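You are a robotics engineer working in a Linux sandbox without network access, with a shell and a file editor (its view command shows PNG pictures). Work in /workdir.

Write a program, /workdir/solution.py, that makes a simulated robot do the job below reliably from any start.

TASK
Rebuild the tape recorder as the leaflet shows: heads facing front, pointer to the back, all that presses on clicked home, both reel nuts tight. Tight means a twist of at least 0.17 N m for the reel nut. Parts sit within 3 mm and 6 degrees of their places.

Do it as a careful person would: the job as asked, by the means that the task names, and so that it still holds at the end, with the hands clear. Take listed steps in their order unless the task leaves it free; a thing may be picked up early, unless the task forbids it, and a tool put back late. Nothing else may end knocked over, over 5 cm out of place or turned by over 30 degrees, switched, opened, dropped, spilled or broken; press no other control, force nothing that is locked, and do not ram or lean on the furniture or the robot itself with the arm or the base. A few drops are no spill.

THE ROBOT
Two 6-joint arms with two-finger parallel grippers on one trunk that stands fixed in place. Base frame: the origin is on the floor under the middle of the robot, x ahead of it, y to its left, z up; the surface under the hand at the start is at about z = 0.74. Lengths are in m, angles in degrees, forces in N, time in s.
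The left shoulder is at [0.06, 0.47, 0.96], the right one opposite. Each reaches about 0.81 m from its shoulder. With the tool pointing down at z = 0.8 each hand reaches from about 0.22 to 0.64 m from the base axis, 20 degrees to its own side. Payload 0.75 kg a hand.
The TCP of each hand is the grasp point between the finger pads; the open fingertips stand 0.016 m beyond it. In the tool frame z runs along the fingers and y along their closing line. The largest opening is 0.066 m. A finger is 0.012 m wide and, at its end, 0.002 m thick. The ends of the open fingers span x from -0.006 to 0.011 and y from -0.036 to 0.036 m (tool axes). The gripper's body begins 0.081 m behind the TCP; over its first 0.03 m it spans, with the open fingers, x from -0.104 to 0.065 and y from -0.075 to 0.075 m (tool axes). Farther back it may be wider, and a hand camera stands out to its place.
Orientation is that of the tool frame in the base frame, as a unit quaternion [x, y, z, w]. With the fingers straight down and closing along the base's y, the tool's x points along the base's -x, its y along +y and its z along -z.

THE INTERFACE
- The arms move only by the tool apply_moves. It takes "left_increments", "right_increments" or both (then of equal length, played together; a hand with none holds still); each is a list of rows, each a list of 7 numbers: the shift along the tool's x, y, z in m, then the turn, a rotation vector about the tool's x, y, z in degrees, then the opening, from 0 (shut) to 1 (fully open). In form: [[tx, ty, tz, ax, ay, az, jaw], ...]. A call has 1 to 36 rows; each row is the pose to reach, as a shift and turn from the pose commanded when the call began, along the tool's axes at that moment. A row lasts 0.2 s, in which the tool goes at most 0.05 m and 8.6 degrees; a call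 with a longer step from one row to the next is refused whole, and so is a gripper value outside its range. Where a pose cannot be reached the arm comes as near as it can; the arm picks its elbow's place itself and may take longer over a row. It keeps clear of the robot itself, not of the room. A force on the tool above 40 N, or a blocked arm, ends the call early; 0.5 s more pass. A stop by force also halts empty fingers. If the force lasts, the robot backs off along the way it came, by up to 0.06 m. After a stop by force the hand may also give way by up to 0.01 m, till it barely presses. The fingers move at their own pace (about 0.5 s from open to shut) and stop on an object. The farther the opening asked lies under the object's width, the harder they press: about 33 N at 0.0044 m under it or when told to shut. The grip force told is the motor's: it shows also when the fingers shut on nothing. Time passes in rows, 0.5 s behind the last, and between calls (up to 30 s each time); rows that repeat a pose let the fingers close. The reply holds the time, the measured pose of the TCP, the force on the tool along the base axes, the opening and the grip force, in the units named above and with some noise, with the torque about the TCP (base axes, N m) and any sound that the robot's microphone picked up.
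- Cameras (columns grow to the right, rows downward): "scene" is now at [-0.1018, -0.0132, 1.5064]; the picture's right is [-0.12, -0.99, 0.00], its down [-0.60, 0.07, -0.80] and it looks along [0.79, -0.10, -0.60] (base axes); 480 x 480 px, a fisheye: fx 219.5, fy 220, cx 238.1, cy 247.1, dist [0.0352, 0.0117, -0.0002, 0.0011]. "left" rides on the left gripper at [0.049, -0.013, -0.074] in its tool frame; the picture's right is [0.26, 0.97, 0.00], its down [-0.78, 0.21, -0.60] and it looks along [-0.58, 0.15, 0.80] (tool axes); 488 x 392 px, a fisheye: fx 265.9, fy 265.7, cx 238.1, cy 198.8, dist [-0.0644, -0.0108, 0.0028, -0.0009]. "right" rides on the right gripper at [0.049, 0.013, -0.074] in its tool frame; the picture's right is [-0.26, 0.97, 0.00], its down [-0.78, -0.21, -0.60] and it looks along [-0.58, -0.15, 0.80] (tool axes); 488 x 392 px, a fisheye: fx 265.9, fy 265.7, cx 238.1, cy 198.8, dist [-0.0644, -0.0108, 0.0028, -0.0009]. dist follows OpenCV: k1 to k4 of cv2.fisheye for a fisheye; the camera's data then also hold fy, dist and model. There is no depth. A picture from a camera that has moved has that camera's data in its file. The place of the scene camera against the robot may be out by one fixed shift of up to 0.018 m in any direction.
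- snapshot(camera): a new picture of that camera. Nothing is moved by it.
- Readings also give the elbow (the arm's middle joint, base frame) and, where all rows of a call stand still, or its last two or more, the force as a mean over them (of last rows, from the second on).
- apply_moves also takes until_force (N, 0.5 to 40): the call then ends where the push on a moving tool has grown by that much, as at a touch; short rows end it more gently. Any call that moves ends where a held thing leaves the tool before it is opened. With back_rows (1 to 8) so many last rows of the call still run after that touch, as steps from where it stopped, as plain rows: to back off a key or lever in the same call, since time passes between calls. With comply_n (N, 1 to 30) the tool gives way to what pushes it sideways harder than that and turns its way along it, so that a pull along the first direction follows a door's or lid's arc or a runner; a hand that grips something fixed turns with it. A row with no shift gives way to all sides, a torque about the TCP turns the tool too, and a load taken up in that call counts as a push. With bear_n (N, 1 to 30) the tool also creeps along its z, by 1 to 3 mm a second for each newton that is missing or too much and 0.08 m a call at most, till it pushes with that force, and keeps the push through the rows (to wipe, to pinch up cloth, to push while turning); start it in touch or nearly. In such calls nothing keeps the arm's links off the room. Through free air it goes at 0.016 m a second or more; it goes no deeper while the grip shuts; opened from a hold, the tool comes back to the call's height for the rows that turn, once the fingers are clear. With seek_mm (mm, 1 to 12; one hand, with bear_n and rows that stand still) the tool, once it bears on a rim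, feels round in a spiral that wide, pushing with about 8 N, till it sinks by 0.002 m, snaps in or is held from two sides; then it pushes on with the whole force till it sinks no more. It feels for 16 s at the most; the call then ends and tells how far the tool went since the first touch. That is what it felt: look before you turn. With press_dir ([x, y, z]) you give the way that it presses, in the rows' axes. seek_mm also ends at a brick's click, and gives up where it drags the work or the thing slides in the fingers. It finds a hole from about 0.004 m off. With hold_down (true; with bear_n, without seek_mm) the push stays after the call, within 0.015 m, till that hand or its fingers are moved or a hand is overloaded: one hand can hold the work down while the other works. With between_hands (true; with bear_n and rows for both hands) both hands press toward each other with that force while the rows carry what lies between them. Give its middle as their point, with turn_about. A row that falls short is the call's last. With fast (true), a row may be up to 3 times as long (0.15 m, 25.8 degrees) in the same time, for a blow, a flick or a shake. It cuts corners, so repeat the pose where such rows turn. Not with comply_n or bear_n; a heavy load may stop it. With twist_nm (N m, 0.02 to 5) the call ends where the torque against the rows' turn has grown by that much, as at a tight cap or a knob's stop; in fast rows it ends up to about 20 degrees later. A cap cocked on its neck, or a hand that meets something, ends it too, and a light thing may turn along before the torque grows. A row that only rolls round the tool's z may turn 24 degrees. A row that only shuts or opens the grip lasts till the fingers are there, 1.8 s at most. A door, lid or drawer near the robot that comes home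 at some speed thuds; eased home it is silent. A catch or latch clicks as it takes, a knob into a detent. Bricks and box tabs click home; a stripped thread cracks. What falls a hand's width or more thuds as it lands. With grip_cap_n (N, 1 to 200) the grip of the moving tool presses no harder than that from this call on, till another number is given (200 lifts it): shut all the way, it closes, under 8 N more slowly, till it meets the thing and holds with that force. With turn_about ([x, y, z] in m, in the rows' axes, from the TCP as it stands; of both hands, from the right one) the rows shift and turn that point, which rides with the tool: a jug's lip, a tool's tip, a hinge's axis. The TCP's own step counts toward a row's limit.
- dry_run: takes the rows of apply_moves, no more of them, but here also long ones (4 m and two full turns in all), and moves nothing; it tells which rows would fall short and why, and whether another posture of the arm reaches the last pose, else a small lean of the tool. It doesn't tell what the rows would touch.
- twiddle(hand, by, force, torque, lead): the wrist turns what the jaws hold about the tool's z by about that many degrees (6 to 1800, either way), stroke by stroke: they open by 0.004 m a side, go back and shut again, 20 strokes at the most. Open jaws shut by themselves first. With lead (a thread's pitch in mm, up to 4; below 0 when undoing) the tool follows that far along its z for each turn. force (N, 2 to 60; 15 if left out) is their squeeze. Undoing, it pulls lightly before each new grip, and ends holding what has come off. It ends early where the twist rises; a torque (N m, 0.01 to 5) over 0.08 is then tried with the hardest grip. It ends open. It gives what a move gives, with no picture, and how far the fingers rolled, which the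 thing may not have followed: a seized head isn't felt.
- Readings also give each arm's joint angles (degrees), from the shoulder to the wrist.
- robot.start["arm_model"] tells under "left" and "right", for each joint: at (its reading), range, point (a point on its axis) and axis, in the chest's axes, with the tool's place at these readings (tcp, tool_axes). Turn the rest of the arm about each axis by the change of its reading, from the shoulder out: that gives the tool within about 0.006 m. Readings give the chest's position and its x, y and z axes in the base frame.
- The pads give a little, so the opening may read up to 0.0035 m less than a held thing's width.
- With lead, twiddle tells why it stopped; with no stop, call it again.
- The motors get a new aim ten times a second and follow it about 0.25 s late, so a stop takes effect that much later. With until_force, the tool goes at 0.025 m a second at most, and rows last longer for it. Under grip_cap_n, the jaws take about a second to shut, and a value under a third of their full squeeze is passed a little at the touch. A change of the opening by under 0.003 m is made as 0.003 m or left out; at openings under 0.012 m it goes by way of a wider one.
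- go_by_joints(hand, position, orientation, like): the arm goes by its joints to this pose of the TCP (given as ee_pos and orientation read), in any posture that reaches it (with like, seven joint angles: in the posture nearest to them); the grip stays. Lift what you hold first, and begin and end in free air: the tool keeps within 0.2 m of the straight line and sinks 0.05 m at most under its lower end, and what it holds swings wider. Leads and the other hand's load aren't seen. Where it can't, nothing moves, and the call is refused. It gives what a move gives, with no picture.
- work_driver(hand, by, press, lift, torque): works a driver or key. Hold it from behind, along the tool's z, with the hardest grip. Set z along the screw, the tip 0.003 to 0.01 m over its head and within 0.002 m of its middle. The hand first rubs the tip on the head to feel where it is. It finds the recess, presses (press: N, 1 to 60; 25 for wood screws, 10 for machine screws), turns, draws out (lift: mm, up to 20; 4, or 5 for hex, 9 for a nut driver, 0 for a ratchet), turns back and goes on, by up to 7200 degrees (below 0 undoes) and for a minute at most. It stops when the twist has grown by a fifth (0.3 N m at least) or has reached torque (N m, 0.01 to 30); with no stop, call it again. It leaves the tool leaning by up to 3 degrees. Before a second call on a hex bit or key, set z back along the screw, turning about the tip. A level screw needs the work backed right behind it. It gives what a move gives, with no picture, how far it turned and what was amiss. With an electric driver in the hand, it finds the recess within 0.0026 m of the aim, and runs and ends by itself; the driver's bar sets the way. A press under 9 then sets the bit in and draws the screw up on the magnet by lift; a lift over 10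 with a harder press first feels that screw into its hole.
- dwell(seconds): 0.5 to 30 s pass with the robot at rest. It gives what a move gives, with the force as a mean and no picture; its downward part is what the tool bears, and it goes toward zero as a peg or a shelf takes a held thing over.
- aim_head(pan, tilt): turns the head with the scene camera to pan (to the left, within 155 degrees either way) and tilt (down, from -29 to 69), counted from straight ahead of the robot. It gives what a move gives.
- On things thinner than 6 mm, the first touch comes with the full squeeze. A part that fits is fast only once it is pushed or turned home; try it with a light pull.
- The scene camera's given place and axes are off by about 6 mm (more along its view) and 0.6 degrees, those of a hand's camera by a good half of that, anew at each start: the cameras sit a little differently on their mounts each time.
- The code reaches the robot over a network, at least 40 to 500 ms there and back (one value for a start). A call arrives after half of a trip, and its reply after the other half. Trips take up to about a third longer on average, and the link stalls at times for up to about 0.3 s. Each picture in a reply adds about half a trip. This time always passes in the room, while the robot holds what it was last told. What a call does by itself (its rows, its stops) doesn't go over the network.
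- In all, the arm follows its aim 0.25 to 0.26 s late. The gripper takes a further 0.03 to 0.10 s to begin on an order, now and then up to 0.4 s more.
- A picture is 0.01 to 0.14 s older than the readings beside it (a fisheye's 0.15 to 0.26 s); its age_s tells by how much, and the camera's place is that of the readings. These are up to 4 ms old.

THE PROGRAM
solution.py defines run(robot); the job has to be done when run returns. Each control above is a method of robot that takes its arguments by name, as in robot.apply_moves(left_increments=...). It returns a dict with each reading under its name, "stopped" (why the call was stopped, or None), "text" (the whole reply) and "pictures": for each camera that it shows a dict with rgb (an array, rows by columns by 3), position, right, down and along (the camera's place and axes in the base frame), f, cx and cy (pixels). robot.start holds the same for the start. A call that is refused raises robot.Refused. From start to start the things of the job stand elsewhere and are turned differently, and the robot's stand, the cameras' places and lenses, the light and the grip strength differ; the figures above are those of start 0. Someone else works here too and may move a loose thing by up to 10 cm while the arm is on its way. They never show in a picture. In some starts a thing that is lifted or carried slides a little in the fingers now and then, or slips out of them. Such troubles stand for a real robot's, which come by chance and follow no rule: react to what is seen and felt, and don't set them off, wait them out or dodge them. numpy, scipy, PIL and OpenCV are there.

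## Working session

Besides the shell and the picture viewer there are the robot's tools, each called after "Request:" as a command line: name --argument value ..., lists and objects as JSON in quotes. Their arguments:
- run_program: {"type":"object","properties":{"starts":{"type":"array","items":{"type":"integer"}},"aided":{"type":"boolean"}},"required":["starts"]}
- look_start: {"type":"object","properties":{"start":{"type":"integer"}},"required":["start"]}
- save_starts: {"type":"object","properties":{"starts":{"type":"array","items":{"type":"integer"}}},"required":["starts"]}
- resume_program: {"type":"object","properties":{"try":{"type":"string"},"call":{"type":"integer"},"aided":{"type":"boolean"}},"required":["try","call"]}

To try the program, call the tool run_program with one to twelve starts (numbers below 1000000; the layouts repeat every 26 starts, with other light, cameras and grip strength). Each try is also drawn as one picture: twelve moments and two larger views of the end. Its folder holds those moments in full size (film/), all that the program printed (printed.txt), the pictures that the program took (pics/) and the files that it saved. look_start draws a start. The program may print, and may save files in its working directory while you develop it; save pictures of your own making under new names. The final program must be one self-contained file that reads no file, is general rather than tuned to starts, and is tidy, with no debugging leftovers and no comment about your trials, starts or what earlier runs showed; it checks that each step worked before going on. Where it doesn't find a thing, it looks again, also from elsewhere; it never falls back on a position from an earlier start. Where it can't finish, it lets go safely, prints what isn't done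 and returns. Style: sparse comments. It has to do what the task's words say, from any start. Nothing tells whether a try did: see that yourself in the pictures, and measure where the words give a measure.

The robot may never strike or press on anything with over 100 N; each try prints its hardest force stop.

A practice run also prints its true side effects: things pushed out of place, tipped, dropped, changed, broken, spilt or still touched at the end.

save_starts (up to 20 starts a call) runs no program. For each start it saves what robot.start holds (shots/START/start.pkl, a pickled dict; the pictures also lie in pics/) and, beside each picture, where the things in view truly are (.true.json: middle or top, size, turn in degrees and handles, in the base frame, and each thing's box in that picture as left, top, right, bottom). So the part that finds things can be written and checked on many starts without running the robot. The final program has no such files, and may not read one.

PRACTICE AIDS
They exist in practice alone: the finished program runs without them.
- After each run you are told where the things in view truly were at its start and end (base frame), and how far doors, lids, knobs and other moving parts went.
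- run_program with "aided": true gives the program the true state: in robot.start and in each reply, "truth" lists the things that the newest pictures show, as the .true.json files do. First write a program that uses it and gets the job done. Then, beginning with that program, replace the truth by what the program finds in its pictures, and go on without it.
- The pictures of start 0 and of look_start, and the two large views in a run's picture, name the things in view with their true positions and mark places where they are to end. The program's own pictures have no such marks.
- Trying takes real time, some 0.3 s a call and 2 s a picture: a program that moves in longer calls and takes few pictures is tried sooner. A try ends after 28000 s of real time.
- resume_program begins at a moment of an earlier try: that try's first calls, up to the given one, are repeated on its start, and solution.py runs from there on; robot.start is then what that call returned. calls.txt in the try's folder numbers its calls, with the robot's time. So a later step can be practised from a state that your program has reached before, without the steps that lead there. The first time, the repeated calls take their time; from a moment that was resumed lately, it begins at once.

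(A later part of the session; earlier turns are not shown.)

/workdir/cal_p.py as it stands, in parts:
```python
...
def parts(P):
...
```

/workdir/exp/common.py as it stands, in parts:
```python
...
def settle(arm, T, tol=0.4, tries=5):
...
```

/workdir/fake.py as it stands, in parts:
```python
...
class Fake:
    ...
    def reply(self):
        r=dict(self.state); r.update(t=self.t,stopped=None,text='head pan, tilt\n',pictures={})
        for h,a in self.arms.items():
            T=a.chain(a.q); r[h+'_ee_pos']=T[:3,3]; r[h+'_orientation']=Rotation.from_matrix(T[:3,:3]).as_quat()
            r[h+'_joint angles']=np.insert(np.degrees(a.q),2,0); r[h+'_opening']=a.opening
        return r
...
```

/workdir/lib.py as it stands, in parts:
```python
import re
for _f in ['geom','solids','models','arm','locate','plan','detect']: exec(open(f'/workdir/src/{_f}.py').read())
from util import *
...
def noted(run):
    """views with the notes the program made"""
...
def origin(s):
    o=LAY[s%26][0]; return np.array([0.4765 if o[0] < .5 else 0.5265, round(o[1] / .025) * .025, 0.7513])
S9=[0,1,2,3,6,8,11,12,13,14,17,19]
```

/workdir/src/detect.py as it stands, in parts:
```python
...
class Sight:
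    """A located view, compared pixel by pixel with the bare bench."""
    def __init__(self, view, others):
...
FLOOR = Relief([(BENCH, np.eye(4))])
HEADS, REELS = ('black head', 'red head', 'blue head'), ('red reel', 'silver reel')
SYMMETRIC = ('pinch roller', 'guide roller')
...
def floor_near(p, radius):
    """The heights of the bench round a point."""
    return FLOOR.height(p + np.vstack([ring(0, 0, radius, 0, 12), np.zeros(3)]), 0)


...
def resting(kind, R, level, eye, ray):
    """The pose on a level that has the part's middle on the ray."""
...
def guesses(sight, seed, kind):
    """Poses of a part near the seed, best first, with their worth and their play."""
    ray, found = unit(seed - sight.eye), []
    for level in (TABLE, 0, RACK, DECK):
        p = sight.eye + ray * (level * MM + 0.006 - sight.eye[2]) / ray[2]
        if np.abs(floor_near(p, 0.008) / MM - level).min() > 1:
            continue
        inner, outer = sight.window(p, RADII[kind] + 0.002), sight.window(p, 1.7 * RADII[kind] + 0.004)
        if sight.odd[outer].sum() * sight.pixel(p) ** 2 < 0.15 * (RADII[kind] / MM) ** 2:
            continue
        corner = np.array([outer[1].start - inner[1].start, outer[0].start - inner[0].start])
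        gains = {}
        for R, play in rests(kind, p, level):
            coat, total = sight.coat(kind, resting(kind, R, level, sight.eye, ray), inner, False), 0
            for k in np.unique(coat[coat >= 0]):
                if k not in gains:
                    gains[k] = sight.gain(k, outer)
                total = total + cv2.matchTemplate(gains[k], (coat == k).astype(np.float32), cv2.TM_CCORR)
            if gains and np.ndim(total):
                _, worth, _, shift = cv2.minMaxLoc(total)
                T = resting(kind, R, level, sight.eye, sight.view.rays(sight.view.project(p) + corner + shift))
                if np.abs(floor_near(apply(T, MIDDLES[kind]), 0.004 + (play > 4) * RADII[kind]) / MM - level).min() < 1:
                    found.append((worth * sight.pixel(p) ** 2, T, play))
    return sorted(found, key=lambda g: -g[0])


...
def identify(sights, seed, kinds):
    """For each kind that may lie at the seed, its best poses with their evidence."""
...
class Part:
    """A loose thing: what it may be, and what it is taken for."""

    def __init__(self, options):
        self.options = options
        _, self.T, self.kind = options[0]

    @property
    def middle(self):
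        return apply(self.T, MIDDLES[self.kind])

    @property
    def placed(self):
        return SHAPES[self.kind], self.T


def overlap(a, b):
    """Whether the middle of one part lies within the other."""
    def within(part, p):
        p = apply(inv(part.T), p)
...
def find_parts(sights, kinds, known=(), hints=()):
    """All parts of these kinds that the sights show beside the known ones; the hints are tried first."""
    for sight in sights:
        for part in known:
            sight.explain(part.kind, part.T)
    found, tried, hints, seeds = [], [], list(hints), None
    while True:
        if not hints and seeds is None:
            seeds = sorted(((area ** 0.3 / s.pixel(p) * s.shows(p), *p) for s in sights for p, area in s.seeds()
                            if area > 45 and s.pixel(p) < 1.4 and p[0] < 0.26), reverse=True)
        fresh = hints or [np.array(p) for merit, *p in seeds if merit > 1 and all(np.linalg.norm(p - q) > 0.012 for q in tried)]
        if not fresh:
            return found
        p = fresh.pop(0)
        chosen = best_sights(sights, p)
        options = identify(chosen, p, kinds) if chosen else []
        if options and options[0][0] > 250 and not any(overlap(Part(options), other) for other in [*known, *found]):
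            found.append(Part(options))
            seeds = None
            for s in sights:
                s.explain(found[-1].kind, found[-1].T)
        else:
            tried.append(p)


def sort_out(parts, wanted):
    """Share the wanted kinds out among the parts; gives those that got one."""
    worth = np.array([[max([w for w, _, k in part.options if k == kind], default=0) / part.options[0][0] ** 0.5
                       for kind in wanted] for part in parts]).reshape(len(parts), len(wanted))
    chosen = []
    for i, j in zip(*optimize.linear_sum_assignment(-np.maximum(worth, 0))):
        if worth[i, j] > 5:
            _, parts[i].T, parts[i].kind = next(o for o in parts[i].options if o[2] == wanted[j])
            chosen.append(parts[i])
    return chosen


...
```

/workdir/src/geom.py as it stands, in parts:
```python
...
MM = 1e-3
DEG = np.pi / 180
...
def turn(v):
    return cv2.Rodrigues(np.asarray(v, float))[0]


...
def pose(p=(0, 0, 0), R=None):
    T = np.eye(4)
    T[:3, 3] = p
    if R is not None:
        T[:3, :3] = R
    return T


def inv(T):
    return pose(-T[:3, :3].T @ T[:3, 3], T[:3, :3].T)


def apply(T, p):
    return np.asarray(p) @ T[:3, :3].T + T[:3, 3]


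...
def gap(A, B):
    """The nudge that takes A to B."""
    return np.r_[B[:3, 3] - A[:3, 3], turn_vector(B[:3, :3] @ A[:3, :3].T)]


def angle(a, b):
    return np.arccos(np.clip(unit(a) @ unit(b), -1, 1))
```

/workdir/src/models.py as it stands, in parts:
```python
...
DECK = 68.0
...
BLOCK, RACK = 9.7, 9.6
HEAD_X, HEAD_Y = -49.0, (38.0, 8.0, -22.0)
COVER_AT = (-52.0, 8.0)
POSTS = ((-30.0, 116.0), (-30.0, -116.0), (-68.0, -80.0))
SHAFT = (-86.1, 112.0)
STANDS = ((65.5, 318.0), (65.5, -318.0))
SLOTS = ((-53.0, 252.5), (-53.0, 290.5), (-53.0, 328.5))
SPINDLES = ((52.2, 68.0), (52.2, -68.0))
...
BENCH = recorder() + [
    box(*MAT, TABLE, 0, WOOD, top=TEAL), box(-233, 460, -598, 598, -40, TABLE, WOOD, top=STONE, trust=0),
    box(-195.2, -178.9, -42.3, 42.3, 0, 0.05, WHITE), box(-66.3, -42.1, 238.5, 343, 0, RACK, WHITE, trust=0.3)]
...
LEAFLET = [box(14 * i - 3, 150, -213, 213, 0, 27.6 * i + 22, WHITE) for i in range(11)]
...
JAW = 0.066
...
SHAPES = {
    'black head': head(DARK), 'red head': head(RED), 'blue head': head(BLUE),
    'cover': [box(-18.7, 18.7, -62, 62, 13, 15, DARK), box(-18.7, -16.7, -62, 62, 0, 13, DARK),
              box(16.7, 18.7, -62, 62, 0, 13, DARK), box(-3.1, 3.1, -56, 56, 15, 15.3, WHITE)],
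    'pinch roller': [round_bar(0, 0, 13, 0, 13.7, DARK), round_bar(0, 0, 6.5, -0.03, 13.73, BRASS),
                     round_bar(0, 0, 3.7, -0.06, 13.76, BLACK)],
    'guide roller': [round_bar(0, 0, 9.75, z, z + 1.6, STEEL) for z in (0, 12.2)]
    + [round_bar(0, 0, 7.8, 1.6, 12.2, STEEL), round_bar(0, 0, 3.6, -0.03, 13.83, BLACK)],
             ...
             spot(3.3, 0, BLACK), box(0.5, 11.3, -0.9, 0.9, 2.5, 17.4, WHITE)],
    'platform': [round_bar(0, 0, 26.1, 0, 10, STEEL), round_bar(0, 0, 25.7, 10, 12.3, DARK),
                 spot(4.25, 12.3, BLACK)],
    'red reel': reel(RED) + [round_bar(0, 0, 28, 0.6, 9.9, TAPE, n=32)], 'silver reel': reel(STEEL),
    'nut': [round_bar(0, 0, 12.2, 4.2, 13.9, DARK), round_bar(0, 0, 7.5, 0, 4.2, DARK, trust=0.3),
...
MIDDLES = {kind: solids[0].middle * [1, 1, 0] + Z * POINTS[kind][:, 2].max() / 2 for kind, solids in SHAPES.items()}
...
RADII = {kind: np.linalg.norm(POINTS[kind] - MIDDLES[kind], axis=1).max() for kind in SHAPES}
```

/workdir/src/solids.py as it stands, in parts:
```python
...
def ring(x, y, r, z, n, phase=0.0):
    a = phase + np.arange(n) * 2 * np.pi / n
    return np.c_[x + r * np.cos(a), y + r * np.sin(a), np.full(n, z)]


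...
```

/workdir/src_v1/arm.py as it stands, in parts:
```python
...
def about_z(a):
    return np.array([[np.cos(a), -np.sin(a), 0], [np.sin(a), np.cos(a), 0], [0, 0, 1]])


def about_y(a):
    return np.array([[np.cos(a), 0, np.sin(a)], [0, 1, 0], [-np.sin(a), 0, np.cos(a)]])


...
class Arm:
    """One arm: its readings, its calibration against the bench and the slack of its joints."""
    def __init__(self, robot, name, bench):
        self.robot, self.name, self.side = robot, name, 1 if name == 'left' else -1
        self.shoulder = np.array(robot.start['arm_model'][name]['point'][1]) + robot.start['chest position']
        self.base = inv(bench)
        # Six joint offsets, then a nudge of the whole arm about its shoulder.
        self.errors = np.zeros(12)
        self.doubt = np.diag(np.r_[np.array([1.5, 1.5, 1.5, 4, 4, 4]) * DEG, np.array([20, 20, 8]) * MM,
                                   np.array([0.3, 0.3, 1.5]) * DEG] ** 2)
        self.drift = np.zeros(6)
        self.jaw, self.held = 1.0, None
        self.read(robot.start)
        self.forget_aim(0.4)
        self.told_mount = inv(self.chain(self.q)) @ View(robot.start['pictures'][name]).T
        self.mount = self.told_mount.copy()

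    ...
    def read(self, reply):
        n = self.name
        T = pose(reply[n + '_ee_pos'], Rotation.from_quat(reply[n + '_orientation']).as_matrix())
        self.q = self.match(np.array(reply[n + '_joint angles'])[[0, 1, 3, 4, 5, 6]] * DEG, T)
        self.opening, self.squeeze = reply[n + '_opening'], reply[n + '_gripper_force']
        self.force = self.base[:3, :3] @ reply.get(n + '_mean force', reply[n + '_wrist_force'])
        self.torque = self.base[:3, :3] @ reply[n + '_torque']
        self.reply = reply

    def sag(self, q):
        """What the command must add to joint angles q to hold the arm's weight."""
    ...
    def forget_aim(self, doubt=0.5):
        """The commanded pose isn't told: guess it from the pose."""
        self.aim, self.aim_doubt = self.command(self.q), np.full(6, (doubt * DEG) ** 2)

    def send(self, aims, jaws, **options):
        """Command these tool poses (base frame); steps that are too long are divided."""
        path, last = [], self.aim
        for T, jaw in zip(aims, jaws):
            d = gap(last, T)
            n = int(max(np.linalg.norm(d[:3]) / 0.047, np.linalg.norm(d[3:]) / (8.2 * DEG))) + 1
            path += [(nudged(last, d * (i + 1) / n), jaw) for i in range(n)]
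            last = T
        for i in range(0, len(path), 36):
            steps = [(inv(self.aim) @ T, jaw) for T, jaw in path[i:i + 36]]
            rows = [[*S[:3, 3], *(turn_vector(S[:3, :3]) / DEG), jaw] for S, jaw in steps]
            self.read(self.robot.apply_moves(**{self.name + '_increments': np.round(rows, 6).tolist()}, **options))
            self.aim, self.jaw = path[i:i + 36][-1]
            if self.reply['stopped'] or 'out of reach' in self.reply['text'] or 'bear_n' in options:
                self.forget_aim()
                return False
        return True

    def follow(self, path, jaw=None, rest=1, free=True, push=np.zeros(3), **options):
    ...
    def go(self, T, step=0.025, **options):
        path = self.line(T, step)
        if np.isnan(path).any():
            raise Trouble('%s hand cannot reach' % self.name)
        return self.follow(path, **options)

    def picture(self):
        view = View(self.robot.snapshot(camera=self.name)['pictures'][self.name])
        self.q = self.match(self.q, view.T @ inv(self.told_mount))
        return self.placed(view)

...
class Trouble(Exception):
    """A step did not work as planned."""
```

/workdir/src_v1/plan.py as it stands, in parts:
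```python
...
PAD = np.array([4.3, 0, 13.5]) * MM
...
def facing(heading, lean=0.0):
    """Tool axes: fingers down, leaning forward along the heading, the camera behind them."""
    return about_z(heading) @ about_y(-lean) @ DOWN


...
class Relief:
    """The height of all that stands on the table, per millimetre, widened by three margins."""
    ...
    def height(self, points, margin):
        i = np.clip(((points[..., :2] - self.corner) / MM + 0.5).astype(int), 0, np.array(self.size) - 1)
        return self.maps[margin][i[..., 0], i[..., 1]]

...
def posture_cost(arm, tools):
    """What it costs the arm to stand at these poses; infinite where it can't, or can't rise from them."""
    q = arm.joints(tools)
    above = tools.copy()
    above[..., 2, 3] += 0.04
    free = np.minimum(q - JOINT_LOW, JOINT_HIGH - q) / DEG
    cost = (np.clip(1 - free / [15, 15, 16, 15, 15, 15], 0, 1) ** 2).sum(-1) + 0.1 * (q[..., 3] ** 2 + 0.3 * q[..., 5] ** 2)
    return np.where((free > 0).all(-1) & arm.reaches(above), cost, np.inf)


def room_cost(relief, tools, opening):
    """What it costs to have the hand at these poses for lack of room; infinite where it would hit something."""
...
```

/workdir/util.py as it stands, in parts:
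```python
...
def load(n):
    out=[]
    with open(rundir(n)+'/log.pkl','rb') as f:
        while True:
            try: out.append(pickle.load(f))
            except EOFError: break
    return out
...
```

```bash
cd /workdir && sed -n '8,34p' runs/008_start26/out.txt | cut -c1-190; grep -A14 "over cover" runs/008_start52/out.txt | cut -c1-170;  grep -A22 "over cap" runs/008_start0/out.txt | cut -c1-170
```

```text
 part [-51.52 252.94   9.59] 0.69
  settle ['10.0', '0.5'] [ 0.02 -0.1  -0.52  0.07 -0.13  0.13]
10 at tool [-48.6  252.83  32.44] F [ 0.7 -1.   3.4] open 26.0 sq 0 | 
  miss [ 0.12 -0.09 -0.15  0.07 -0.22  0.03]
11 shut tool [-49.07 252.26  31.91] F [ 0.31 -0.26  3.39] open 14.8 sq 33 | 
13 up tool [-47.45 252.58 102.09] F [ 0.8  0.6 -5. ] open 14.8 sq 33 | 
17 over red head sup 0.86 corr [-1.22 -0.07 -0.51  0.11 -0.16 -0.24] held [-0.   -0.48 -0.18  0.44 -0.77  0.34] 0.53
  settle ['7.1', '0.2'] [ 0.   -0.18 -0.08 -0.17  0.17 -0.13]
19 seek [-0.16  0.09 -0.21] 13.8s tool [-46.72   8.26  99.63] F [ 0.92 -0.85  9.46] open 14.8 sq 33 | heard: snap / stopped in row 3 (left hand): it sank and bears again, or is held from two
20 in sup 0.86 corr [ 0.23 -0.18 -0.47  0.05 -0.04 -0.02] held [ 0.09 -0.14 -0.21 -0.06  0.18  0.21] 0.50
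   truth (array([-51.5,   8. ,  82.7]), -89.0, 0)
21 push 14 [ 0.14 -0.03 -0.83] tool [-46.44   8.12  99.01] F [-5.19  4.45  3.83] open 14.8 sq 33 | 
22 push 19 [ 0.24 -0.13 -1.03] tool [-46.34   8.02  98.81] F [-0.31  0.11 12.03] open 14.8 sq 32 | 
23 in sup 0.87 corr [-0.08  0.03  0.33  0.01 -0.01  0.  ] held [ 0.11 -0.13 -0.23 -0.13  0.22  0.29] 0.50
25 open tool [-43.72   5.34 107.43] F [ 1.78 -1.61 -4.36] open 22.0 sq 0 | 
26 away tool [-40.     1.33 162.6 ] F [ 0.7  0.4 -4. ] open 21.8 sq 0 | 
27 after red head left sup 0.84 corr [-0.66  0.21 -0.49 -0.05 -0.03 -0.04] drift [-0.32  0.1  -0.37 -0.02 -0.18 -0.08]
   truth (array([-51.5,   7. ,  82.7]), -89.0, 3)
  settle ['19.6', '1.0', '1.7'] [-1.28  0.39 -0.44 -0.01  0.21  0.06]
32 thumb 10 [0.14 1.46 0.21] tool [-45.86   9.46 111.51] F [-0.09  0.49 19.8 ] open 0.0 sq 26 | 
33 thumb 18 [ 0.15  1.47 -0.07] tool [-45.85   9.47 111.23] F [-4.12  4.29 27.4 ] open 0.0 sq 26 | 
34 thumb 26 [ 0.14  1.48 -0.28] tool [-45.86   9.48 111.02] F [-5.38  4.85 31.82] open 0.0 sq 25 | 
35 thumb 32 [-0.26  0.46  1.38] tool [-46.26   8.46 112.68] F [-0.52  0.61 38.89] open 0.0 sq 0 | stops so far: 1, the hardest at 41 N / stopped in row 3 (left hand): the force on the tool p
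38  left sup 0.77 corr [-0.46  0.2  -1.1   0.09  0.15 -0.01] drift [-0.65  0.31 -1.37  0.04 -0.03 -0.06]
   truth (array([-51.5,   8. ,  82.7]), -89.0, 2)
41 pre blue head left sup 0.85 corr [ 1.25  0.12  1.7  -0.05  0.35 -0.  ] drift [-0.08  0.24  0.32 -0.    0.27 -0.04]
 part [-51.55 328.64   9.59] 0.85
18 over cover sup 0.88 corr [-1.44 -0.13  1.4  -0.17 -0.19  0.03] held [-0.48 -0.36  0.13  1.7   0.34  0.05] 0.89
  settle ['9.4', '0.9', '0.9', '0.7'] [-0.38 -0.42 -0.36  0.07  0.14  0.13]
22 seek [-2.55 -0.6   1.36] 8.5s tool [-55.13   5.21 107.38] F [ 0.45 -0.83  8.29] open 37.3 sq 31 | stopped in row 3 (left hand): it sank and bears again, or is held fro
23 in sup 0.84 corr [ 0.34 -0.2  -0.21  0.04 -0.    0.04] held [ 0.47 -0.1  -0.33  0.43  2.2   0.  ] 0.90
   truth (array([-51.5,   8. ,  95.7]), -90.0, 3)
24 push 14 [-1.99 -0.73  0.78] tool [-54.61   4.99 106.78] F [-4.6   4.73  6.52] open 37.3 sq 31 | 
25 push 19 [-2.04 -0.9   0.4 ] tool [-54.69   4.79 106.4 ] F [-1.16  1.51 13.37] open 37.3 sq 31 | 
26 in sup 0.84 corr [-0.11  0.21  0.22  0.02  0.    0.02] held [ 0.48 -0.11 -0.33  0.49  2.22 -0.  ] 0.90
28 open tool [-51.2    2.12 112.24] F [ 0.47 -0.11 -3.98] open 44.6 sq 1 | 
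29 away tool [-48.33  -1.71 165.44] F [ 0.  -0.1 -5.7] open 44.2 sq 0 | 
30 after cover left sup 0.65 corr [ 0.11 -0.1  -0.38 -0.03  0.08 -0.07] drift [-0.22  0.13 -0.12 -0.01 -0.   -0.02]
   truth (array([-47.5,   8. ,  98.7]), -94.0, 6)
  settle ['17.8', '0.4'] [-0.1   0.4   0.18 -0.3  -0.18  0.01]
33 thumb 10 [-0.89  0.96 -2.01] tool [-48.89   8.96 115.69] F [-6.11  5.19 15.03] open 0.0 sq 22 | 
34 thumb 18 [-0.85  0.87 -2.06] tool [-48.85   8.87 115.64] F [-2.07  2.02 15.65] open 0.0 sq 22 | 
71 over cap sup 0.79 corr [-0.18 -0.19  0.06 -0.03 -0.01  0.  ] held [ 1.91  0.01  0.48  1.05  6.1  -0.27] 0.27
  settle ['5.6', '3.1', '1.8', '0.4'] [-0.27 -0.16 -0.19 -0.04 -0.01  0.08]
75 seek [ 0.72 -0.45 -0.13] 15.0s tool [-27.2  114.52 114.78] F [ 1.12 -0.88  9.36] open 13.9 sq 33 | stopped in row 3 (left hand): it sank and bears again, or is held fr
76 push 15 [ 1.02 -0.72 -0.47] tool [-26.93 114.29 114.45] F [-0.02  0.48  8.11] open 13.9 sq 33 | 
77 push 20 [ 0.9  -0.55 -1.23] tool [-27.01 114.41 113.68] F [-4.5   2.89 14.36] open 13.9 sq 33 | 
78 in sup 0.78 corr [0.01 0.07 0.25 0.02 0.03 0.06] held [ 2.11 -0.47  0.19 -1.82 -7.49  0.03] 0.58
80 open tool [-22.63 111.92 121.08] F [ 0.8  -0.38 -3.83] open 20.7 sq 0 | 
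81 away tool [-17.38 108.08 175.06] F [ 0.8 -0.7 -4.3] open 20.7 sq 0 | 
82 after cap left sup 0.75 corr [-0.23 -0.03 -0.82 -0.05 -0.03 -0.09] drift [-0.27 -0.14 -0.53 -0.05 -0.06 -0.06]
   truth (array([-29.5, 116. , 101.7]), -74.0, 0)
  settle ['17.5', '0.2'] [-0.09 -0.11 -0.17  0.2   0.1  -0.13]
85 thumb 10 [0.06 0.26 0.9 ] tool [-26.18 114.89 121.4 ] F [ 1.42 -0.53 19.44] open 0.0 sq 26 | heard: snap
86 thumb 18 [0.16 0.35 0.79] tool [-26.08 114.98 121.29] F [ 4.15 -2.9  25.9 ] open 0.0 sq 26 | 
87 thumb 26 [0.57 0.45 0.41] tool [-25.67 115.08 120.91] F [-2.29  0.72 36.27] open 0.0 sq 26 | 
88 thumb 32 [1.01 0.84 1.92] tool [-25.23 115.47 122.42] F [ 0.45 -0.32 41.02] open 0.0 sq 0 | stops so far: 1, the hardest at 41 N / stopped in row 3 (left hand): the fo
91  left sup 0.80 corr [-0.76 -0.02  0.09  0.04 -0.02  0.03] drift [-0.65 -0.1  -0.37 -0.01 -0.07 -0.02]
   truth (array([-29.5, 116. ,  99.7]), -74.0, 0)
```

```bash
cd /workdir && python - <<'E'
s=open('/workdir/src/plan.py').read()
s=s.replace("above[..., 2, 3] += 0.04","above[..., 2, 3] += 0.045")
open('/workdir/src/plan.py','w').write(s)

s=open('/workdir/src/arm.py').read()
s=s.replace("self.jaw, self.held = 1.0, None","self.jaw, self.width, self.sounds, self.parked = 1.0, 0.0, [], False")
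s=s.replace("        self.reply = reply\n","        self.reply = reply\n        self.sounds += [reply['heard']] if reply.get('heard') else []\n")
s=s.replace("""            if self.reply['stopped'] or 'out of reach' in self.reply['text'] or 'bear_n' in options:
                self.forget_aim()
                return False
        return True
""","""            cut = self.reply['stopped'] or 'out of reach' in self.reply['text'] or 'bear_n' in options
            if cut:
                self.forget_aim()
            if self.opening < 0.7 * self.width:
                self.width = 0.0
                raise Trouble('the part slipped out of the fingers')
            if cut:
                return False
        return True

    def grip(self, opening, **options):
        if opening:
            self.width = 0.0
        self.send([self.aim], [min(opening / JAW, 1.0)], **options)
""")
s=s.replace("""    def picture(self):""","""    def settle(self, T, tolerance, tries=4, **options):
        for _ in range(tries):
            if np.linalg.norm(gap(T, self.tool)[:3]) < tolerance:
                break
            self.go(T, **options)

    def picture(self):""")
open('/workdir/src/arm.py','w').write(s)

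s=open('/workdir/src/detect.py').read()
s=s.replace("""    def __init__(self, options):
        self.options = options
        _, self.T, self.kind = options[0]
""","""    def __init__(self, options):
        self.options, self.inspected = options, False
        self.evidence, self.T, self.kind = options[0]

    @property
    def tilt(self):
        return angle(self.T[:3, 2], Z)

    @property
    def lead(self):
        \"\"\"By what share its evidence beats that of any other kind or way of lying.\"\"\"
        def differs(T, kind):
            alike = np.diag(self.T[:3, :3].T @ T[:3, :3])
            return kind != self.kind or (abs(alike[2]) if kind in SYMMETRIC else alike[2]) < 0.93 or (kind in HEADS and alike[0] < 0.9)
        return 1 - max([w for w, T, kind in self.options if differs(T, kind)], default=0) / self.evidence
""")
s=s.replace("_, parts[i].T, parts[i].kind = next(","parts[i].evidence, parts[i].T, parts[i].kind = next(")
s=s.replace("if np.abs(floor_near(p, 0.008) / MM - level).min() > 1:","if np.abs(floor_near(p, 0.016) / MM - level).min() > 1:")
s=s.replace("return FLOOR.height(p + np.vstack([ring(0, 0, radius, 0, 12), np.zeros(3)]), 0)","return FLOOR.height(p + np.vstack([ring(0, 0, r, 0, 12) for r in (0, radius / 2, radius)]), 0)")
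s=s.replace("""        options = identify(chosen, p, kinds) if chosen else []
""","""        options = identify(chosen, p, kinds) if chosen else []
        if options and np.linalg.norm(Part(options).middle - p) > 0.006:
            options = sorted(options + identify(chosen, Part(options).middle, [options[0][2]]), key=lambda o: -o[0])
""")
open('/workdir/src/detect.py','w').write(s)
E
cat > src/grips.py <<'E'


# ---------------------------------------------------------------- choosing grips

# Where the fingers can take each kind: heading (degrees), middle and width (mm).
HOLDS = {
    **dict.fromkeys(HEADS, [(a, (-1.2, 0, 10.5), 15.4) for a in (0, 180)] + [(a, (-3, 0, 10.5), 18.2) for a in (90, 270)]),
    'cover': [(a, (0, 0, 7.5), 37.4) for a in (90, 270)], 'pinch roller': [(0, (0, 0, 7), 26)],
    'guide roller': [(0, (0, 0, 7), 19.5)], 'cap': [(0, (0, 0, 6), 14.7)], 'knob': [(0, (0, 0, 9.5), 22)],
    'platform': [(0, (0, 0, 6.5), 52.2)], 'nut': [(0, (0, 0, 9), 24.4)],
    'red reel': [(a, (0, 0, 6), 56) for a in range(0, 360, 60)], 'silver reel': [(a, (0, 0, 6), 43.8) for a in range(0, 360, 60)]}
ROUND = [kind for kind in HOLDS if len(HOLDS[kind]) == 1]
PICK_GAP, DROP_GAP = 0.011, 0.007
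REGRIP_COST = 2.0


def spins(n, first=0.0):
    return np.array([pose(R=about_z(first + 2 * np.pi * i / n)) for i in range(n)])


def grips_of(kind):
    """Tool poses in the part's frame, and the widths that they hold."""
    holds = [(about_z(a * DEG), middle, width) for a, middle, width in HOLDS[kind]]
    if kind in ROUND and RADII[kind] < 0.02:
        holds.append((turn(X * np.pi / 2), MIDDLES[kind] / MM, 2 * MIDDLES[kind][2] / MM))
    leans = [facing(0, a * DEG) for a in range(-180, 180, 5)]
    return (np.array([pose(np.array(middle) * MM - R @ L @ PAD, R @ L) for R, middle, _ in holds for L in leans]),
            np.repeat([width * MM for _, _, width in holds], len(leans)))


def handling(arm, frames, grips, widths, relief, slack):
    """The cost of holding a part at each of these poses by each grip."""
    upward = frames[:, None, 2:3, :3] @ grips[:, :3, :3]
    i, j = np.nonzero((upward[..., 0, 2] < -0.15) & (np.abs(upward[..., 0, 1]) < 0.65))
    tools = frames[i] @ grips[j]
    cost = posture_cost(arm, tools) + (np.arccos(-tools[:, 2, 2].clip(-1, 1)) / (45 * DEG)) ** 2 + 8 * tools[:, 2, 1] ** 2
    for width in np.unique(widths):
        live = np.isfinite(cost) & (widths[j] == width)
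        cost[live] += room_cost(relief, tools[live], min(width + slack, JAW))
    table = np.full(upward.shape[:2], np.inf)
    table[i, j] = cost
    return table


def free_spots(kind, relief, between):
    """Level places where a part can be put down; `between` is the y that both arms reach equally."""
    grid = np.stack(np.meshgrid(np.arange(-0.17, 0.125, 0.01), np.arange(-0.36, 0.365, 0.01), [0]), -1).reshape(-1, 3)
    around = grid[:, None] + np.vstack([ring(0, 0, r, 0, 24) for r in np.linspace(0, RADII[kind] + 0.012, 8)]) / MM * MM
    heights = relief.height(around, 1)
    grid[:, 2] = heights.max(1)
    grid = grid[np.ptp(heights, axis=1) < 0.0002]
    wishes = [(-0.155, between + d, 0) for d in (0, 0.07, -0.07)]
    wishes += [(x, s * y, 0) for x, y in ((-0.13, 0.22), (-0.02, 0.21), (-0.12, 0.32)) for s in (1, -1)]
    if kind in HEADS:
        wishes += [(x, y, DECK * MM) for x, y in ((-0.09, 0.06), (-0.09, -0.045), (0.005, 0.118), (0.005, -0.118))]
    spots = []
    for wish in wishes:
        level = grid[np.abs(grid[:, 2] - wish[2]) < 0.0002]
        if len(level):
            spots.append(level[np.linalg.norm(level - wish, axis=1).argmin()])
    return np.unique(spots, axis=0)


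def layovers(kind, spots):
    """Poses in which a part can be left, as groups of equivalent frames."""
    if kind in HEADS:
        ways = [[S[:3, :3] @ turn(X * a * DEG)] for a in (90, -90, 180) for S in spins(24)]
    elif kind not in ROUND:
        ways = [[S[:3, :3]] for S in spins(24)]
    else:
        ways = [spins(24)[:, :3, :3]]
        if RADII[kind] < 0.02:
            ways += [S[:3, :3] @ about_y(np.pi / 2) @ spins(4)[:, :3, :3] for S in spins(12)]
    frames = [resting(kind, R, p[2] / MM, p, Z) for p in spots for way in ways for R in way]
    return np.array(frames), np.cumsum([0] + [len(way) for _ in spots for way in ways])[:-1]


def plan_move(arms, part, seats, relief, between, rng, whim):
    """The next pick and place toward one of the seats: arm, grasp, release, width, and whether it ends seated."""
    kind, T = part.kind, part.T
    grips, widths = grips_of(kind)
    turns = spins(24, np.arctan2(T[2, 1], T[2, 0])) if kind in ROUND else spins(1)
    here = T @ turns
    ends = turns if kind == 'knob' else spins(1 if kind in HEADS else 2 if kind == 'cover' else 24)
    there = np.concatenate([seat @ ends for seat in seats])
    start = np.array([handling(arm, here, grips, widths, relief, PICK_GAP) for arm in arms])
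    start += whim * rng.random(start.shape)
    goal = np.array([handling(arm, there, grips, widths, relief, DROP_GAP) for arm in arms])
    goal += whim * rng.random(goal.shape) + 0.5 * (1 + grips[:, 2, 2])
    direct = start + (goal if kind == 'knob' else goal.min(1, keepdims=True))
    a, k, g = np.unravel_index(direct.argmin(), direct.shape)
    cost = np.inf if kind == 'knob' and part.tilt > 50 * DEG else direct.min()
    move = arms[a], here[k] @ grips[g], there[k if kind == 'knob' else goal[a, :, g].argmin()] @ grips[g], widths[g], True
    if cost > REGRIP_COST + goal.min() + start.min():
        frames, first = layovers(kind, free_spots(kind, relief, between))
        each = np.array([handling(arm, frames, grips, widths, relief, PICK_GAP) for arm in arms])
        rest = np.minimum.reduceat(each, first, axis=1)
        rest += whim * rng.random((1, len(first), 1))
        onward = goal.min(1)
        for _ in range(3):
            value = REGRIP_COST + (rest + onward[:, None]).min((0, 2))
            onward = np.minimum(onward, (rest + value[:, None]).min(1))
        total = start.min(1)[:, None] + rest + value[:, None]
        if total.min() < cost:
            cost = total.min()
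            a, n, g = np.unravel_index(total.argmin(), total.shape)
            frame = frames[first[n] + each[a, first[n]:np.r_[first, len(frames)][n + 1], g].argmin()]
            move = arms[a], here[start[a, :, g].argmin()] @ grips[g], frame @ grips[g], widths[g], False
    if not np.isfinite(cost):
        raise Trouble('no hand can take the %s there' % kind)
    print('   plan %s cost %.1f %s final %s w %.0f' % (kind, cost, move[0].name, move[4], move[3] / MM), describe(move[1]), '->', describe(move[2]))  #D
    return move
E
sed -i 's| for r in np.linspace(0, RADII\[kind\] + 0.012, 8)\]) / MM \* MM| for r in np.linspace(0, RADII[kind] + 0.012, 8)])|' src/grips.py
cat >> src/models.py <<'E'


def seat(p, z):
    return pose(np.array([*p, DECK + z]) * MM)


# The leaflet's order: the kind, its seats, how far above its seat it meets its post (mm), and whether it clicks home.
STEPS = [(kind, [seat((HEAD_X, y), BLOCK)], 9.0, True) for kind, y in zip(('black head', 'red head', 'blue head'), HEAD_Y)] + [
    ('cover', [seat(COVER_AT, 18.4)], 8.5, True), ('pinch roller', [seat(POSTS[2], 12.2)], 21.7, False),
    ('guide roller', [seat(p, 12.2) for p in POSTS[:2]], 21.7, False), ('cap', [seat(p, 26.4) for p in POSTS], 7.5, True),
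    ('knob', [seat(SHAFT, 3.2)], 9.4, True), ('platform', [seat(p, 0.8) for p in SPINDLES], 34.4, True),
    ('red reel', [seat(SPINDLES[0], 13.1)], 22.1, False), ('silver reel', [seat(SPINDLES[1], 13.1)], 22.1, False),
    ('nut', [seat(p, 23.6) for p in SPINDLES], 11.6, False)]
E
cat > src/devtools.py <<'E'

np.set_printoptions(precision=1, suppress=True, linewidth=220)
U6 = np.repeat([MM, DEG], 3)

def describe(T):
    z = T[:3, 2]
    return '%s hd %d lean %+d' % ((apply(T, PAD) / MM).round().astype(int), np.arctan2(-T[0, 1], T[1, 1]) / DEG, np.arccos(np.clip(-z[2], -1, 1)) / DEG * (1 if T[2, 0] < 0 else -1))
E
sed -i "s/'plan','detect'\]/'plan','detect','grips','devtools']/" lib.py
cat > t_plan.py <<'E'
from t_id import *
import fake
LEAF=pickle.load(open('leaf.pkl','rb'))
import os
if not os.path.exists('found.pkl'):
    F={}
    for s in S9:
        V=[v for v in noted((9,s))[:16] if v.info['support']>.5]; S=[Sight(v,[(LEAFLET,LEAF[s])]) for v in V]
        P=find_parts(S,list(SHAPES),hints=[np.array([*p,16])*MM for p in STANDS+SLOTS]); P=sort_out(P,[k for k,ss,_,_ in STEPS for _ in ss])
        F[s]=[p.options if p.options[0][2]==p.kind else [(p.evidence,p.T,p.kind)] for p in P]
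    pickle.dump(F,open('found.pkl','wb'))
F=pickle.load(open('found.pkl','rb'))
for s in map(int,sys.argv[1:]):
    f=fake.Fake(s,globals()); arms=[Arm(f,h,pose(origin(s))) for h in ('left','right')]
    loose=[Part(o) for o in F[s]]; fitted=[]; print('start',s,origin(s)/MM)
    for kind,seats,entry,click in STEPS:
        seats=list(seats)
        while seats:
            p=next(p for p in loose if p.kind==kind)
            for i in range(5):
                R=Relief([(BENCH,np.eye(4)),(LEAFLET,LEAF[s])]+[q.placed for q in loose+fitted]); t=time.time()
                try: a,G,D,w,final=plan_move(arms,p,seats,R,-origin(s)[1],np.random.default_rng(0),0)
                except Trouble as e: print('   FAIL',e,p.middle/MM,p.tilt/DEG); p.T=seats[0]; break
                if time.time()-t>3: print('   slow',time.time()-t)
                p.T=D@inv(G)@p.T
                if final: break
            loose.remove(p); fitted.append(p); seats.pop(int(np.argmin([np.linalg.norm(S[:3,3]-p.T[:3,3]) for S in seats])))
E
time python t_plan.py 0 12
```

```text
start 0 [476.5 125.  751.3]
   FAIL no hand can take the black head there [-29.44 286.74   7.96] 90.13569937411278
   plan red head cost 0.0 left final True w 15 [-53 252  21] hd 0 lean +0 -> [-50   8  88] hd 0 lean +0
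   plan blue head cost 0.1 left final True w 18 [-55 328  23] hd -89 lean +1 -> [-52 -22  88] hd -90 lean +0
   plan cover cost 0.1 left final True w 37 [-184  160    6] hd -101 lean -2 -> [-52   8  94] hd -90 lean +0
   plan pinch roller cost 0.3 right final True w 26 [ -90 -259    8] hd 65 lean +14 -> [-68 -80  87] hd 45 lean +14
   plan guide roller cost 0.0 left final True w 20 [-150    1    7] hd -1 lean +0 -> [-30 116  87] hd -30 lean +0
   plan guide roller cost 0.3 right final True w 20 [ -98 -355    8] hd 88 lean +14 -> [ -30 -116   87] hd 45 lean +14
   plan cap cost 0.3 right final True w 15 [ -28 -360    7] hd 2 lean +15 -> [ -30 -116  100] hd 45 lean +14
   plan cap cost 0.0 left final True w 15 [-165 -112    6] hd -75 lean +0 -> [-30 116 100] hd -30 lean +0
   plan cap cost 0.5 right final True w 15 [  50 -186    6] hd 47 lean +20 -> [-68 -80 100] hd 59 lean +19
   plan knob cost 4.8 left final False w 22 [-212  -60   -1] hd -4 lean +42 -> [-120  320   10] hd 45 lean -45
   plan knob cost 0.1 left final True w 22 [-120  320   10] hd -89 lean +0 -> [-86 112  81] hd 45 lean +0
   plan platform cost 2.0 right final True w 52 [-170 -371    8] hd 42 lean -39 -> [ 52 -68  75] hd -120 lean -40
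   plan platform cost 0.1 left final True w 52 [127 200   4] hd -57 lean +8 -> [52 68 75] hd -30 lean +4
   plan red reel cost 0.6 left final True w 56 [ 65 318  16] hd 99 lean -3 -> [52 68 87] hd -30 lean -4
   plan silver reel cost 3.7 right final True w 44 [  66 -318   17] hd -39 lean +51 -> [ 52 -68  87] hd 75 lean +50
   plan nut cost 0.5 left final True w 24 [-144 -220    9] hd -68 lean +20 -> [ 52  68 101] hd -30 lean +19
   plan nut cost 1.7 left final True w 24 [-143 -282    9] hd -62 lean +35 -> [ 52 -68 101] hd -45 lean +35
start 12 [526.5 -75.  751.3]
   plan black head cost 1.3 left final True w 18 [-55 291  22] hd 89 lean -28 -> [-52  38  88] hd 90 lean -29
   plan red head cost 2.0 left final True w 18 [-55 252  22] hd 91 lean -34 -> [-52   8  88] hd 90 lean -35
   plan blue head cost 4.7 left final False w 18 [-76 350   8] hd -1 lean +4 -> [-161  138    8] hd 14 lean +4
   slow 3.3134820461273193
   plan blue head cost 2.5 right final True w 18 [-161  138    8] hd 14 lean +45 -> [-52 -22  88] hd -90 lean -45
   slow 3.1662395000457764Traceback (most recent call last):
  File "/workdir/t_plan.py", line 22, in <module>
    try: a,G,D,w,final=plan_move(arms,p,seats,R,-origin(s)[1],np.random.default_rng(0),0)
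                       ~~~~~~~~~^^^^^^^^^^^^^^^^^^^^^^^^^^^^^^^^^^^^^^^^^^^^^^^^^^^^^^^^^
  File "<string>", line 96, in plan_move
  File "<string>", line 33, in handling
IndexError: too many indices for array: array is 1-dimensional, but 3 were indexed

real	8m51.674s
user	9m34.916s
sys	0m2.756s
```

```bash
cd /workdir && python - <<'E'
s=open('/workdir/src/grips.py').read()
a=s.index("def grips_of"); b=s.index("def handling")
s=s[:a]+'''def grips_of(kind, cramped):
    """Tool poses in the part's frame, the widths that they hold and their cost; off-centre ones too if cramped."""
    holds = [(about_z(a * DEG), middle, width, 0) for a, middle, width in HOLDS[kind]]
    if RADII[kind] < 0.025:
        low, high = POINTS[kind][:, 2].min() / MM, POINTS[kind][:, 2].max() / MM
        holds.append((turn(X * np.pi / 2), (0, 0, (low + high) / 2), high - low, 1.0))
    offsets = [(0, 0, 0)] + cramped * [(x, 0, z) for x, z in ((0, 3), (3.5, 0), (-3.5, 0), (3.5, 3), (-3.5, 3))]
    leans = [facing(0, a * DEG) for a in range(-180, 180, 5)]
    table = [(pose(np.array(middle) * MM - R @ L @ (PAD + np.array(d) * MM), R @ L), width * MM, cost + 0.25 * np.linalg.norm(d))
             for R, middle, width, cost in holds for d in offsets for L in leans]
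    return [np.array(column) for column in zip(*table)]


'''+s[b:]
s=s.replace("np.linspace(0, RADII[kind] + 0.012, 8)","np.linspace(0, min(RADII[kind], 0.027) + 0.012, 8)")
s=s.replace("def layovers(kind, spots):","def layovers(kind, spots, relief):")
s=s.replace("""    frames = [resting(kind, R, p[2] / MM, p, Z) for p in spots for way in ways for R in way]
    return np.array(frames), np.cumsum([0] + [len(way) for _ in spots for way in ways])[:-1]
""","""    groups = [[resting(kind, R, p[2] / MM, p, Z) for R in way] for p in spots for way in ways]
    if RADII[kind] > 0.03:
        sole = POINTS[kind] * [1.08, 1.08, 0]
        sole = (sole[::3, None] + (sole[None, ::5] - sole[::3, None]) * np.linspace(0, 1, 9)[:, None, None, None]).reshape(-1, 3)
        groups = [g for g in groups if np.ptp(relief.height(apply(g[0], sole), 1)) < 0.0002]
    return np.array([T for g in groups for T in g]).reshape(-1, 4, 4), np.cumsum([0] + [len(g) for g in groups])[:-1]
""")
a=s.index("def plan_move"); 
s=s[:a]+'''def plan_move(arms, part, seats, relief, between, whim, cramped=False):
    """The next pick and place toward one of the seats: arm, grasp, release, width, and whether it ends seated."""
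    kind, T = part.kind, part.T
    grips, widths, extra = grips_of(kind, cramped)
    turns = spins(24, np.arctan2(T[2, 1], T[2, 0])) if kind in ROUND else spins(1)
    here = T @ turns
    ends = turns if kind == 'knob' else spins(1 if kind in HEADS else 2 if kind == 'cover' else 24)
    there = np.concatenate([seat @ ends for seat in seats])
    start = np.array([handling(arm, here, grips, widths, relief, DROP_GAP if cramped else PICK_GAP) for arm in arms]) + extra
    start += whim((2, 1, len(grips)))
    used = (extra < 0.1) | np.isfinite(start).any((0, 1))
    grips, widths, extra, start = grips[used], widths[used], extra[used], start[..., used]
    goal = np.array([handling(arm, there, grips, widths, relief, DROP_GAP) for arm in arms]) + 2 * extra
    goal += whim((2, 1, len(grips))) + 1.5 * (1 + grips[:, 2, 2])
    direct = start + (goal if kind == 'knob' else goal.min(1, keepdims=True))
    a, k, g = np.unravel_index(direct.argmin(), direct.shape)
    cost = np.inf if kind == 'knob' and part.tilt > 50 * DEG else direct.min()
    move = arms[a], here[k] @ grips[g], there[k if kind == 'knob' else goal[a, :, g].argmin()] @ grips[g], widths[g], True
    if cost > REGRIP_COST + goal.min() + start.min():
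        frames, first = layovers(kind, free_spots(kind, relief, between), relief)
        if len(first):
            each = np.array([handling(arm, frames, grips, widths, relief, PICK_GAP) for arm in arms])
            rest = np.minimum.reduceat(each, first, axis=1) + whim((1, len(first), 1))
            onward = goal.min(1)
            for _ in range(3):
                value = REGRIP_COST + (rest + onward[:, None] + extra).min((0, 2))
                onward = np.minimum(onward, (rest + value[:, None]).min(1))
            total = start.min(1)[:, None] + rest + value[:, None]
            if total.min() < cost:
                cost = total.min()
                a, n, g = np.unravel_index(total.argmin(), total.shape)
                frame = frames[first[n] + each[a, first[n]:np.r_[first, len(frames)][n + 1], g].argmin()]
                move = arms[a], here[start[a, :, g].argmin()] @ grips[g], frame @ grips[g], widths[g], False
    if np.isfinite(cost):
        print('   plan %s cost %.1f %s %s w %.0f' % (kind, cost, move[0].name, 'SEAT' if move[4] else 'rest', move[3] / MM), describe(move[1]), '->', describe(move[2]), 'cramped' * cramped)  #D
        return (*move, DROP_GAP if cramped else PICK_GAP)
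    if cramped:
        raise Trouble('no hand can take the %s to its place' % kind)
    return plan_move(arms, part, seats, relief, between, whim, True)
'''
open('/workdir/src/grips.py','w').write(s)
s=open('/workdir/t_plan.py').read()
s=s.replace("a,G,D,w,final=plan_move(arms,p,seats,R,-origin(s)[1],np.random.default_rng(0),0)","a,G,D,w,final,_=plan_move(arms,p,seats,R,-origin(s)[1],np.zeros)").replace("time.time()-t>3","time.time()-t>6")
open('/workdir/t_plan.py','w').write(s)
E
export OMP_NUM_THREADS=1 OPENBLAS_NUM_THREADS=1; (timeout 200 python t_plan.py 0 12 2 6 13 8 > /tmp/o1 2>&1 & timeout 200 python t_plan.py 1 3 11 14 17 19 > /tmp/o2 2>&1; wait); cat /tmp/o1 /tmp/o2 | awk '!/SEAT/ || /cramped/ || /lean [-+][4-9][0-9]$/ || /cost [3-9]/' | cut -c1-150
```

```text
start 0 [476.5 125.  751.3]
   plan black head cost 6.2 left rest w 18 [-27 286  11] hd -61 lean -10 -> [ 20 113  79] hd 59 lean -10 cramped
   plan knob cost 4.8 left rest w 22 [-212  -60   -1] hd -4 lean +42 -> [-120  320   10] hd 45 lean -45 
   plan platform cost 2.1 right rest w 52 [-170 -371    8] hd 42 lean +0 -> [-160 -130    6] hd 0 lean +0 
   plan silver reel cost 4.1 right SEAT w 44 [  66 -318   17] hd -39 lean +51 -> [ 52 -68  87] hd 75 lean +50 
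start 12 [526.5 -75.  751.3]
   plan blue head cost 4.9 left rest w 18 [-76 350   8] hd -1 lean +4 -> [-161  138    8] hd 14 lean +4 
   plan cap cost 8.5 right rest w 15 [-220 -145   -6] hd -67 lean +50 -> [-120 -329   10] hd 120 lean -40 cramped
   plan silver reel cost 3.3 right SEAT w 44 [  64 -317   20] hd -40 lean +20 -> [ 51 -69  90] hd 30 lean +19 cramped
start 2 [526.5  25.  751.3]
   FAIL no hand can take the cover to its place [-151.11  121.73    5.97] 1.2503857434967924
   plan knob cost 5.2 left rest w 22 [-216  244    0] hd 175 lean -36 -> [-120  320   10] hd -135 lean +50 
   FAIL no hand can take the platform to its place [ 178.84 -173.93   -5.36] 1.1849182182046276
   plan silver reel cost 4.4 right SEAT w 44 [  65 -321   15] hd 80 lean +23 -> [ 50 -70  86] hd 44 lean +25 cramped
   plan nut cost 2.5 right rest w 24 [-126 -209    9] hd 41 lean +4 -> [-160  -30    9] hd 29 lean +4 
start 6 [526.5  25.  751.3]
   plan cap cost 3.7 right rest w 15 [ 198 -362   -6] hd 22 lean +30 -> [-150   40    6] hd 45 lean +29 
   plan knob cost 4.8 left rest w 22 [-47 410   0] hd -89 lean +44 -> [-120  320   10] hd 45 lean -45 
   plan silver reel cost 4.0 right SEAT w 44 [  65 -320   20] hd 79 lean +28 -> [ 51 -69  90] hd 44 lean +29 cramped
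   plan nut cost 2.5 right rest w 24 [-144 -282   10] hd 34 lean +4 -> [-160  -30    9] hd 29 lean +4 
start 13 [526.5  75.  751.3]
   plan red head cost 5.1 left rest w 18 [-88 250   8] hd 9 lean +0 -> [-161  -12    8] hd 14 lean +0 
   plan red head cost 3.1 right SEAT w 18 [-161  -12    8] hd 14 lean +45 -> [-52   8  88] hd -90 lean -45 
   FAIL no hand can take the pinch roller to its place [ 168.1  -204.04   -4.43] 0.18419212068933272
   plan guide roller cost 4.3 left SEAT w 20 [-217  -69   -1] hd -179 lean +18 -> [-30 116  87] hd 90 lean -70 
   plan silver reel cost 4.9 right SEAT w 44 [  64 -317   20] hd -40 lean +35 -> [ 51 -69  90] hd 45 lean +35 cramped
   plan nut cost 2.3 right rest w 24 [-143 -220    9] hd 49 lean +4 -> [-160  -80    9] hd 29 lean +4 
start 8 [476.5 125.  751.3]
   FAIL no hand can take the cap to its place [170.28 -57.09  -6.35] 179.9703308567394
   plan platform cost 3.1 right SEAT w 52 [ 131 -213    5] hd 33 lean +37 -> [ 52 -68  75] hd 59 lean +35 
   plan silver reel cost 4.9 right SEAT w 44 [  65 -320   20] hd 80 lean +34 -> [ 51 -69  90] hd 44 lean +35 cramped
start 1 [476.5 -25.  751.3]
   plan blue head cost 6.3 left rest w 27 [-83 331   9] hd -158 lean +0 -> [-166   -9    8] hd 90 lean +0 
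   plan guide roller cost 5.6 right rest w 20 [ -54 -177    9] hd -38 lean -29 -> [-160 -320   10] hd 120 lean -29 
   plan knob cost 5.3 left rest w 22 [-223  120   -1] hd -40 lean +0 -> [-161   20   11] hd 0 lean +0 
   plan knob cost 4.9 left rest w 22 [-161   20   11] hd 0 lean +45 -> [-120  320   10] hd 45 lean -45 
   plan silver reel cost 3.0 right SEAT w 44 [  65 -317   20] hd -39 lean +15 -> [ 52 -69  90] hd 45 lean +14 cramped
start 3 [526.5 -25.  751.3]
   plan guide roller cost 2.3 right rest w 20 [-112 -181    7] hd 43 lean +9 -> [-150   50    7] hd 14 lean +10 
   plan cap cost 8.2 right rest w 15 [-223 -345   -7] hd 9 lean -30 -> [-120 -319    7] hd 90 lean +60 
   plan cap cost 3.0 right SEAT w 15 [-120 -319    7] hd -90 lean +44 -> [-30 116 100] hd -150 lean -45 
   plan silver reel cost 3.8 right SEAT w 44 [  65 -321   16] hd 79 lean +18 -> [ 49 -70  86] hd 29 lean +19 cramped
   plan nut cost 3.0 right SEAT w 24 [-143 -282    9] hd 147 lean +45 -> [ 52  68 101] hd 45 lean +45 
start 11 [526.5  75.  751.3]
   plan black head cost 6.3 left rest w 18 [-84 294   9] hd -52 lean +0 -> [ 18 112  76] hd -90 lean +0 
   plan black head cost 3.8 left SEAT w 18 [ 18 112  76] hd -90 lean +80 -> [-52  38  88] hd -90 lean -10 
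   plan red head cost 10.8 left rest w 27 [-71 232   7] hd 46 lean -34 -> [-161 -155    8] hd -30 lean +54 
   plan red head cost 5.1 right rest w 18 [-161 -148    8] hd 59 lean +4 -> [-122 -328    8] hd 90 lean +4 
   plan red head cost 3.1 right SEAT w 18 [-122 -328    8] hd -90 lean +45 -> [-52   8  88] hd -90 lean -45 
   plan blue head cost 5.0 left rest w 18 [-72 349   8] hd -62 lean -5 -> [-161   18    8] hd -150 lean -4 
   FAIL no hand can take the pinch roller to its place [ 169.02 -215.12   -4.44] 0.09760115873129926
   plan guide roller cost 2.2 right rest w 20 [ -53 -262    8] hd 33 lean +0 -> [-160 -100    7] hd 14 lean +0 
   plan cap cost 2.8 right rest w 15 [ 151 -431   -5] hd 7 lean +25 -> [-150    0    6] hd 45 lean +25 
   plan silver reel cost 4.9 right SEAT w 44 [  64 -317   20] hd -40 lean +35 -> [ 51 -69  90] hd 45 lean +35 cramped
start 14 [526.5  25.  751.3]
   plan blue head cost 6.8 left rest w 27 [-36 350   8] hd 29 lean -14 -> [-167  103    8] hd 119 lean -14 
   plan blue head cost 3.0 right SEAT w 18 [-171   98    8] hd 29 lean +50 -> [-52 -22  88] hd -90 lean -40 
   plan cap cost 2.3 right rest w 15 [ -48 -385    8] hd -91 lean -7 -> [-150  -30    6] hd 14 lean +4 
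   plan silver reel cost 3.9 right SEAT w 44 [  65 -320   20] hd 79 lean +28 -> [ 51 -69  90] hd 44 lean +29 cramped
   plan nut cost 2.5 right rest w 24 [-143 -282   10] hd 27 lean +4 -> [-160  -30    9] hd 29 lean +4 
start 17 [476.5  75.  751.3]
   plan black head cost 9.9 left rest w 18 [-37 290  10] hd -2 lean -35 -> [-140 -188    9] hd -30 lean +55 cramped
   plan black head cost 4.0 right SEAT w 18 [-138 -189    8] hd -30 lean -45 -> [-52  38  88] hd 90 lean +45 
   plan guide roller cost 3.0 right SEAT w 20 [-207 -280    0] hd -179 lean +45 -> [ -30 -116   87] hd -59 lean -45 
   plan guide roller cost 2.0 right rest w 20 [ -99 -213    7] hd 42 lean +0 -> [-160  -80    7] hd 14 lean +0 
   plan silver reel cost 4.2 right SEAT w 44 [  65 -321   14] hd 79 lean +24 -> [ 50 -70  86] hd 44 lean +25 cramped
start 19 [476.5 -25.  751.3]
   plan blue head cost 4.8 left rest w 18 [-31 332   8] hd 0 lean -1 -> [-162   18    8] hd 0 lean +0 
   plan silver reel cost 3.4 right SEAT w 44 [  69 -317   17] hd 19 lean +9 -> [ 55 -66  88] hd 45 lean +10 cramped
```

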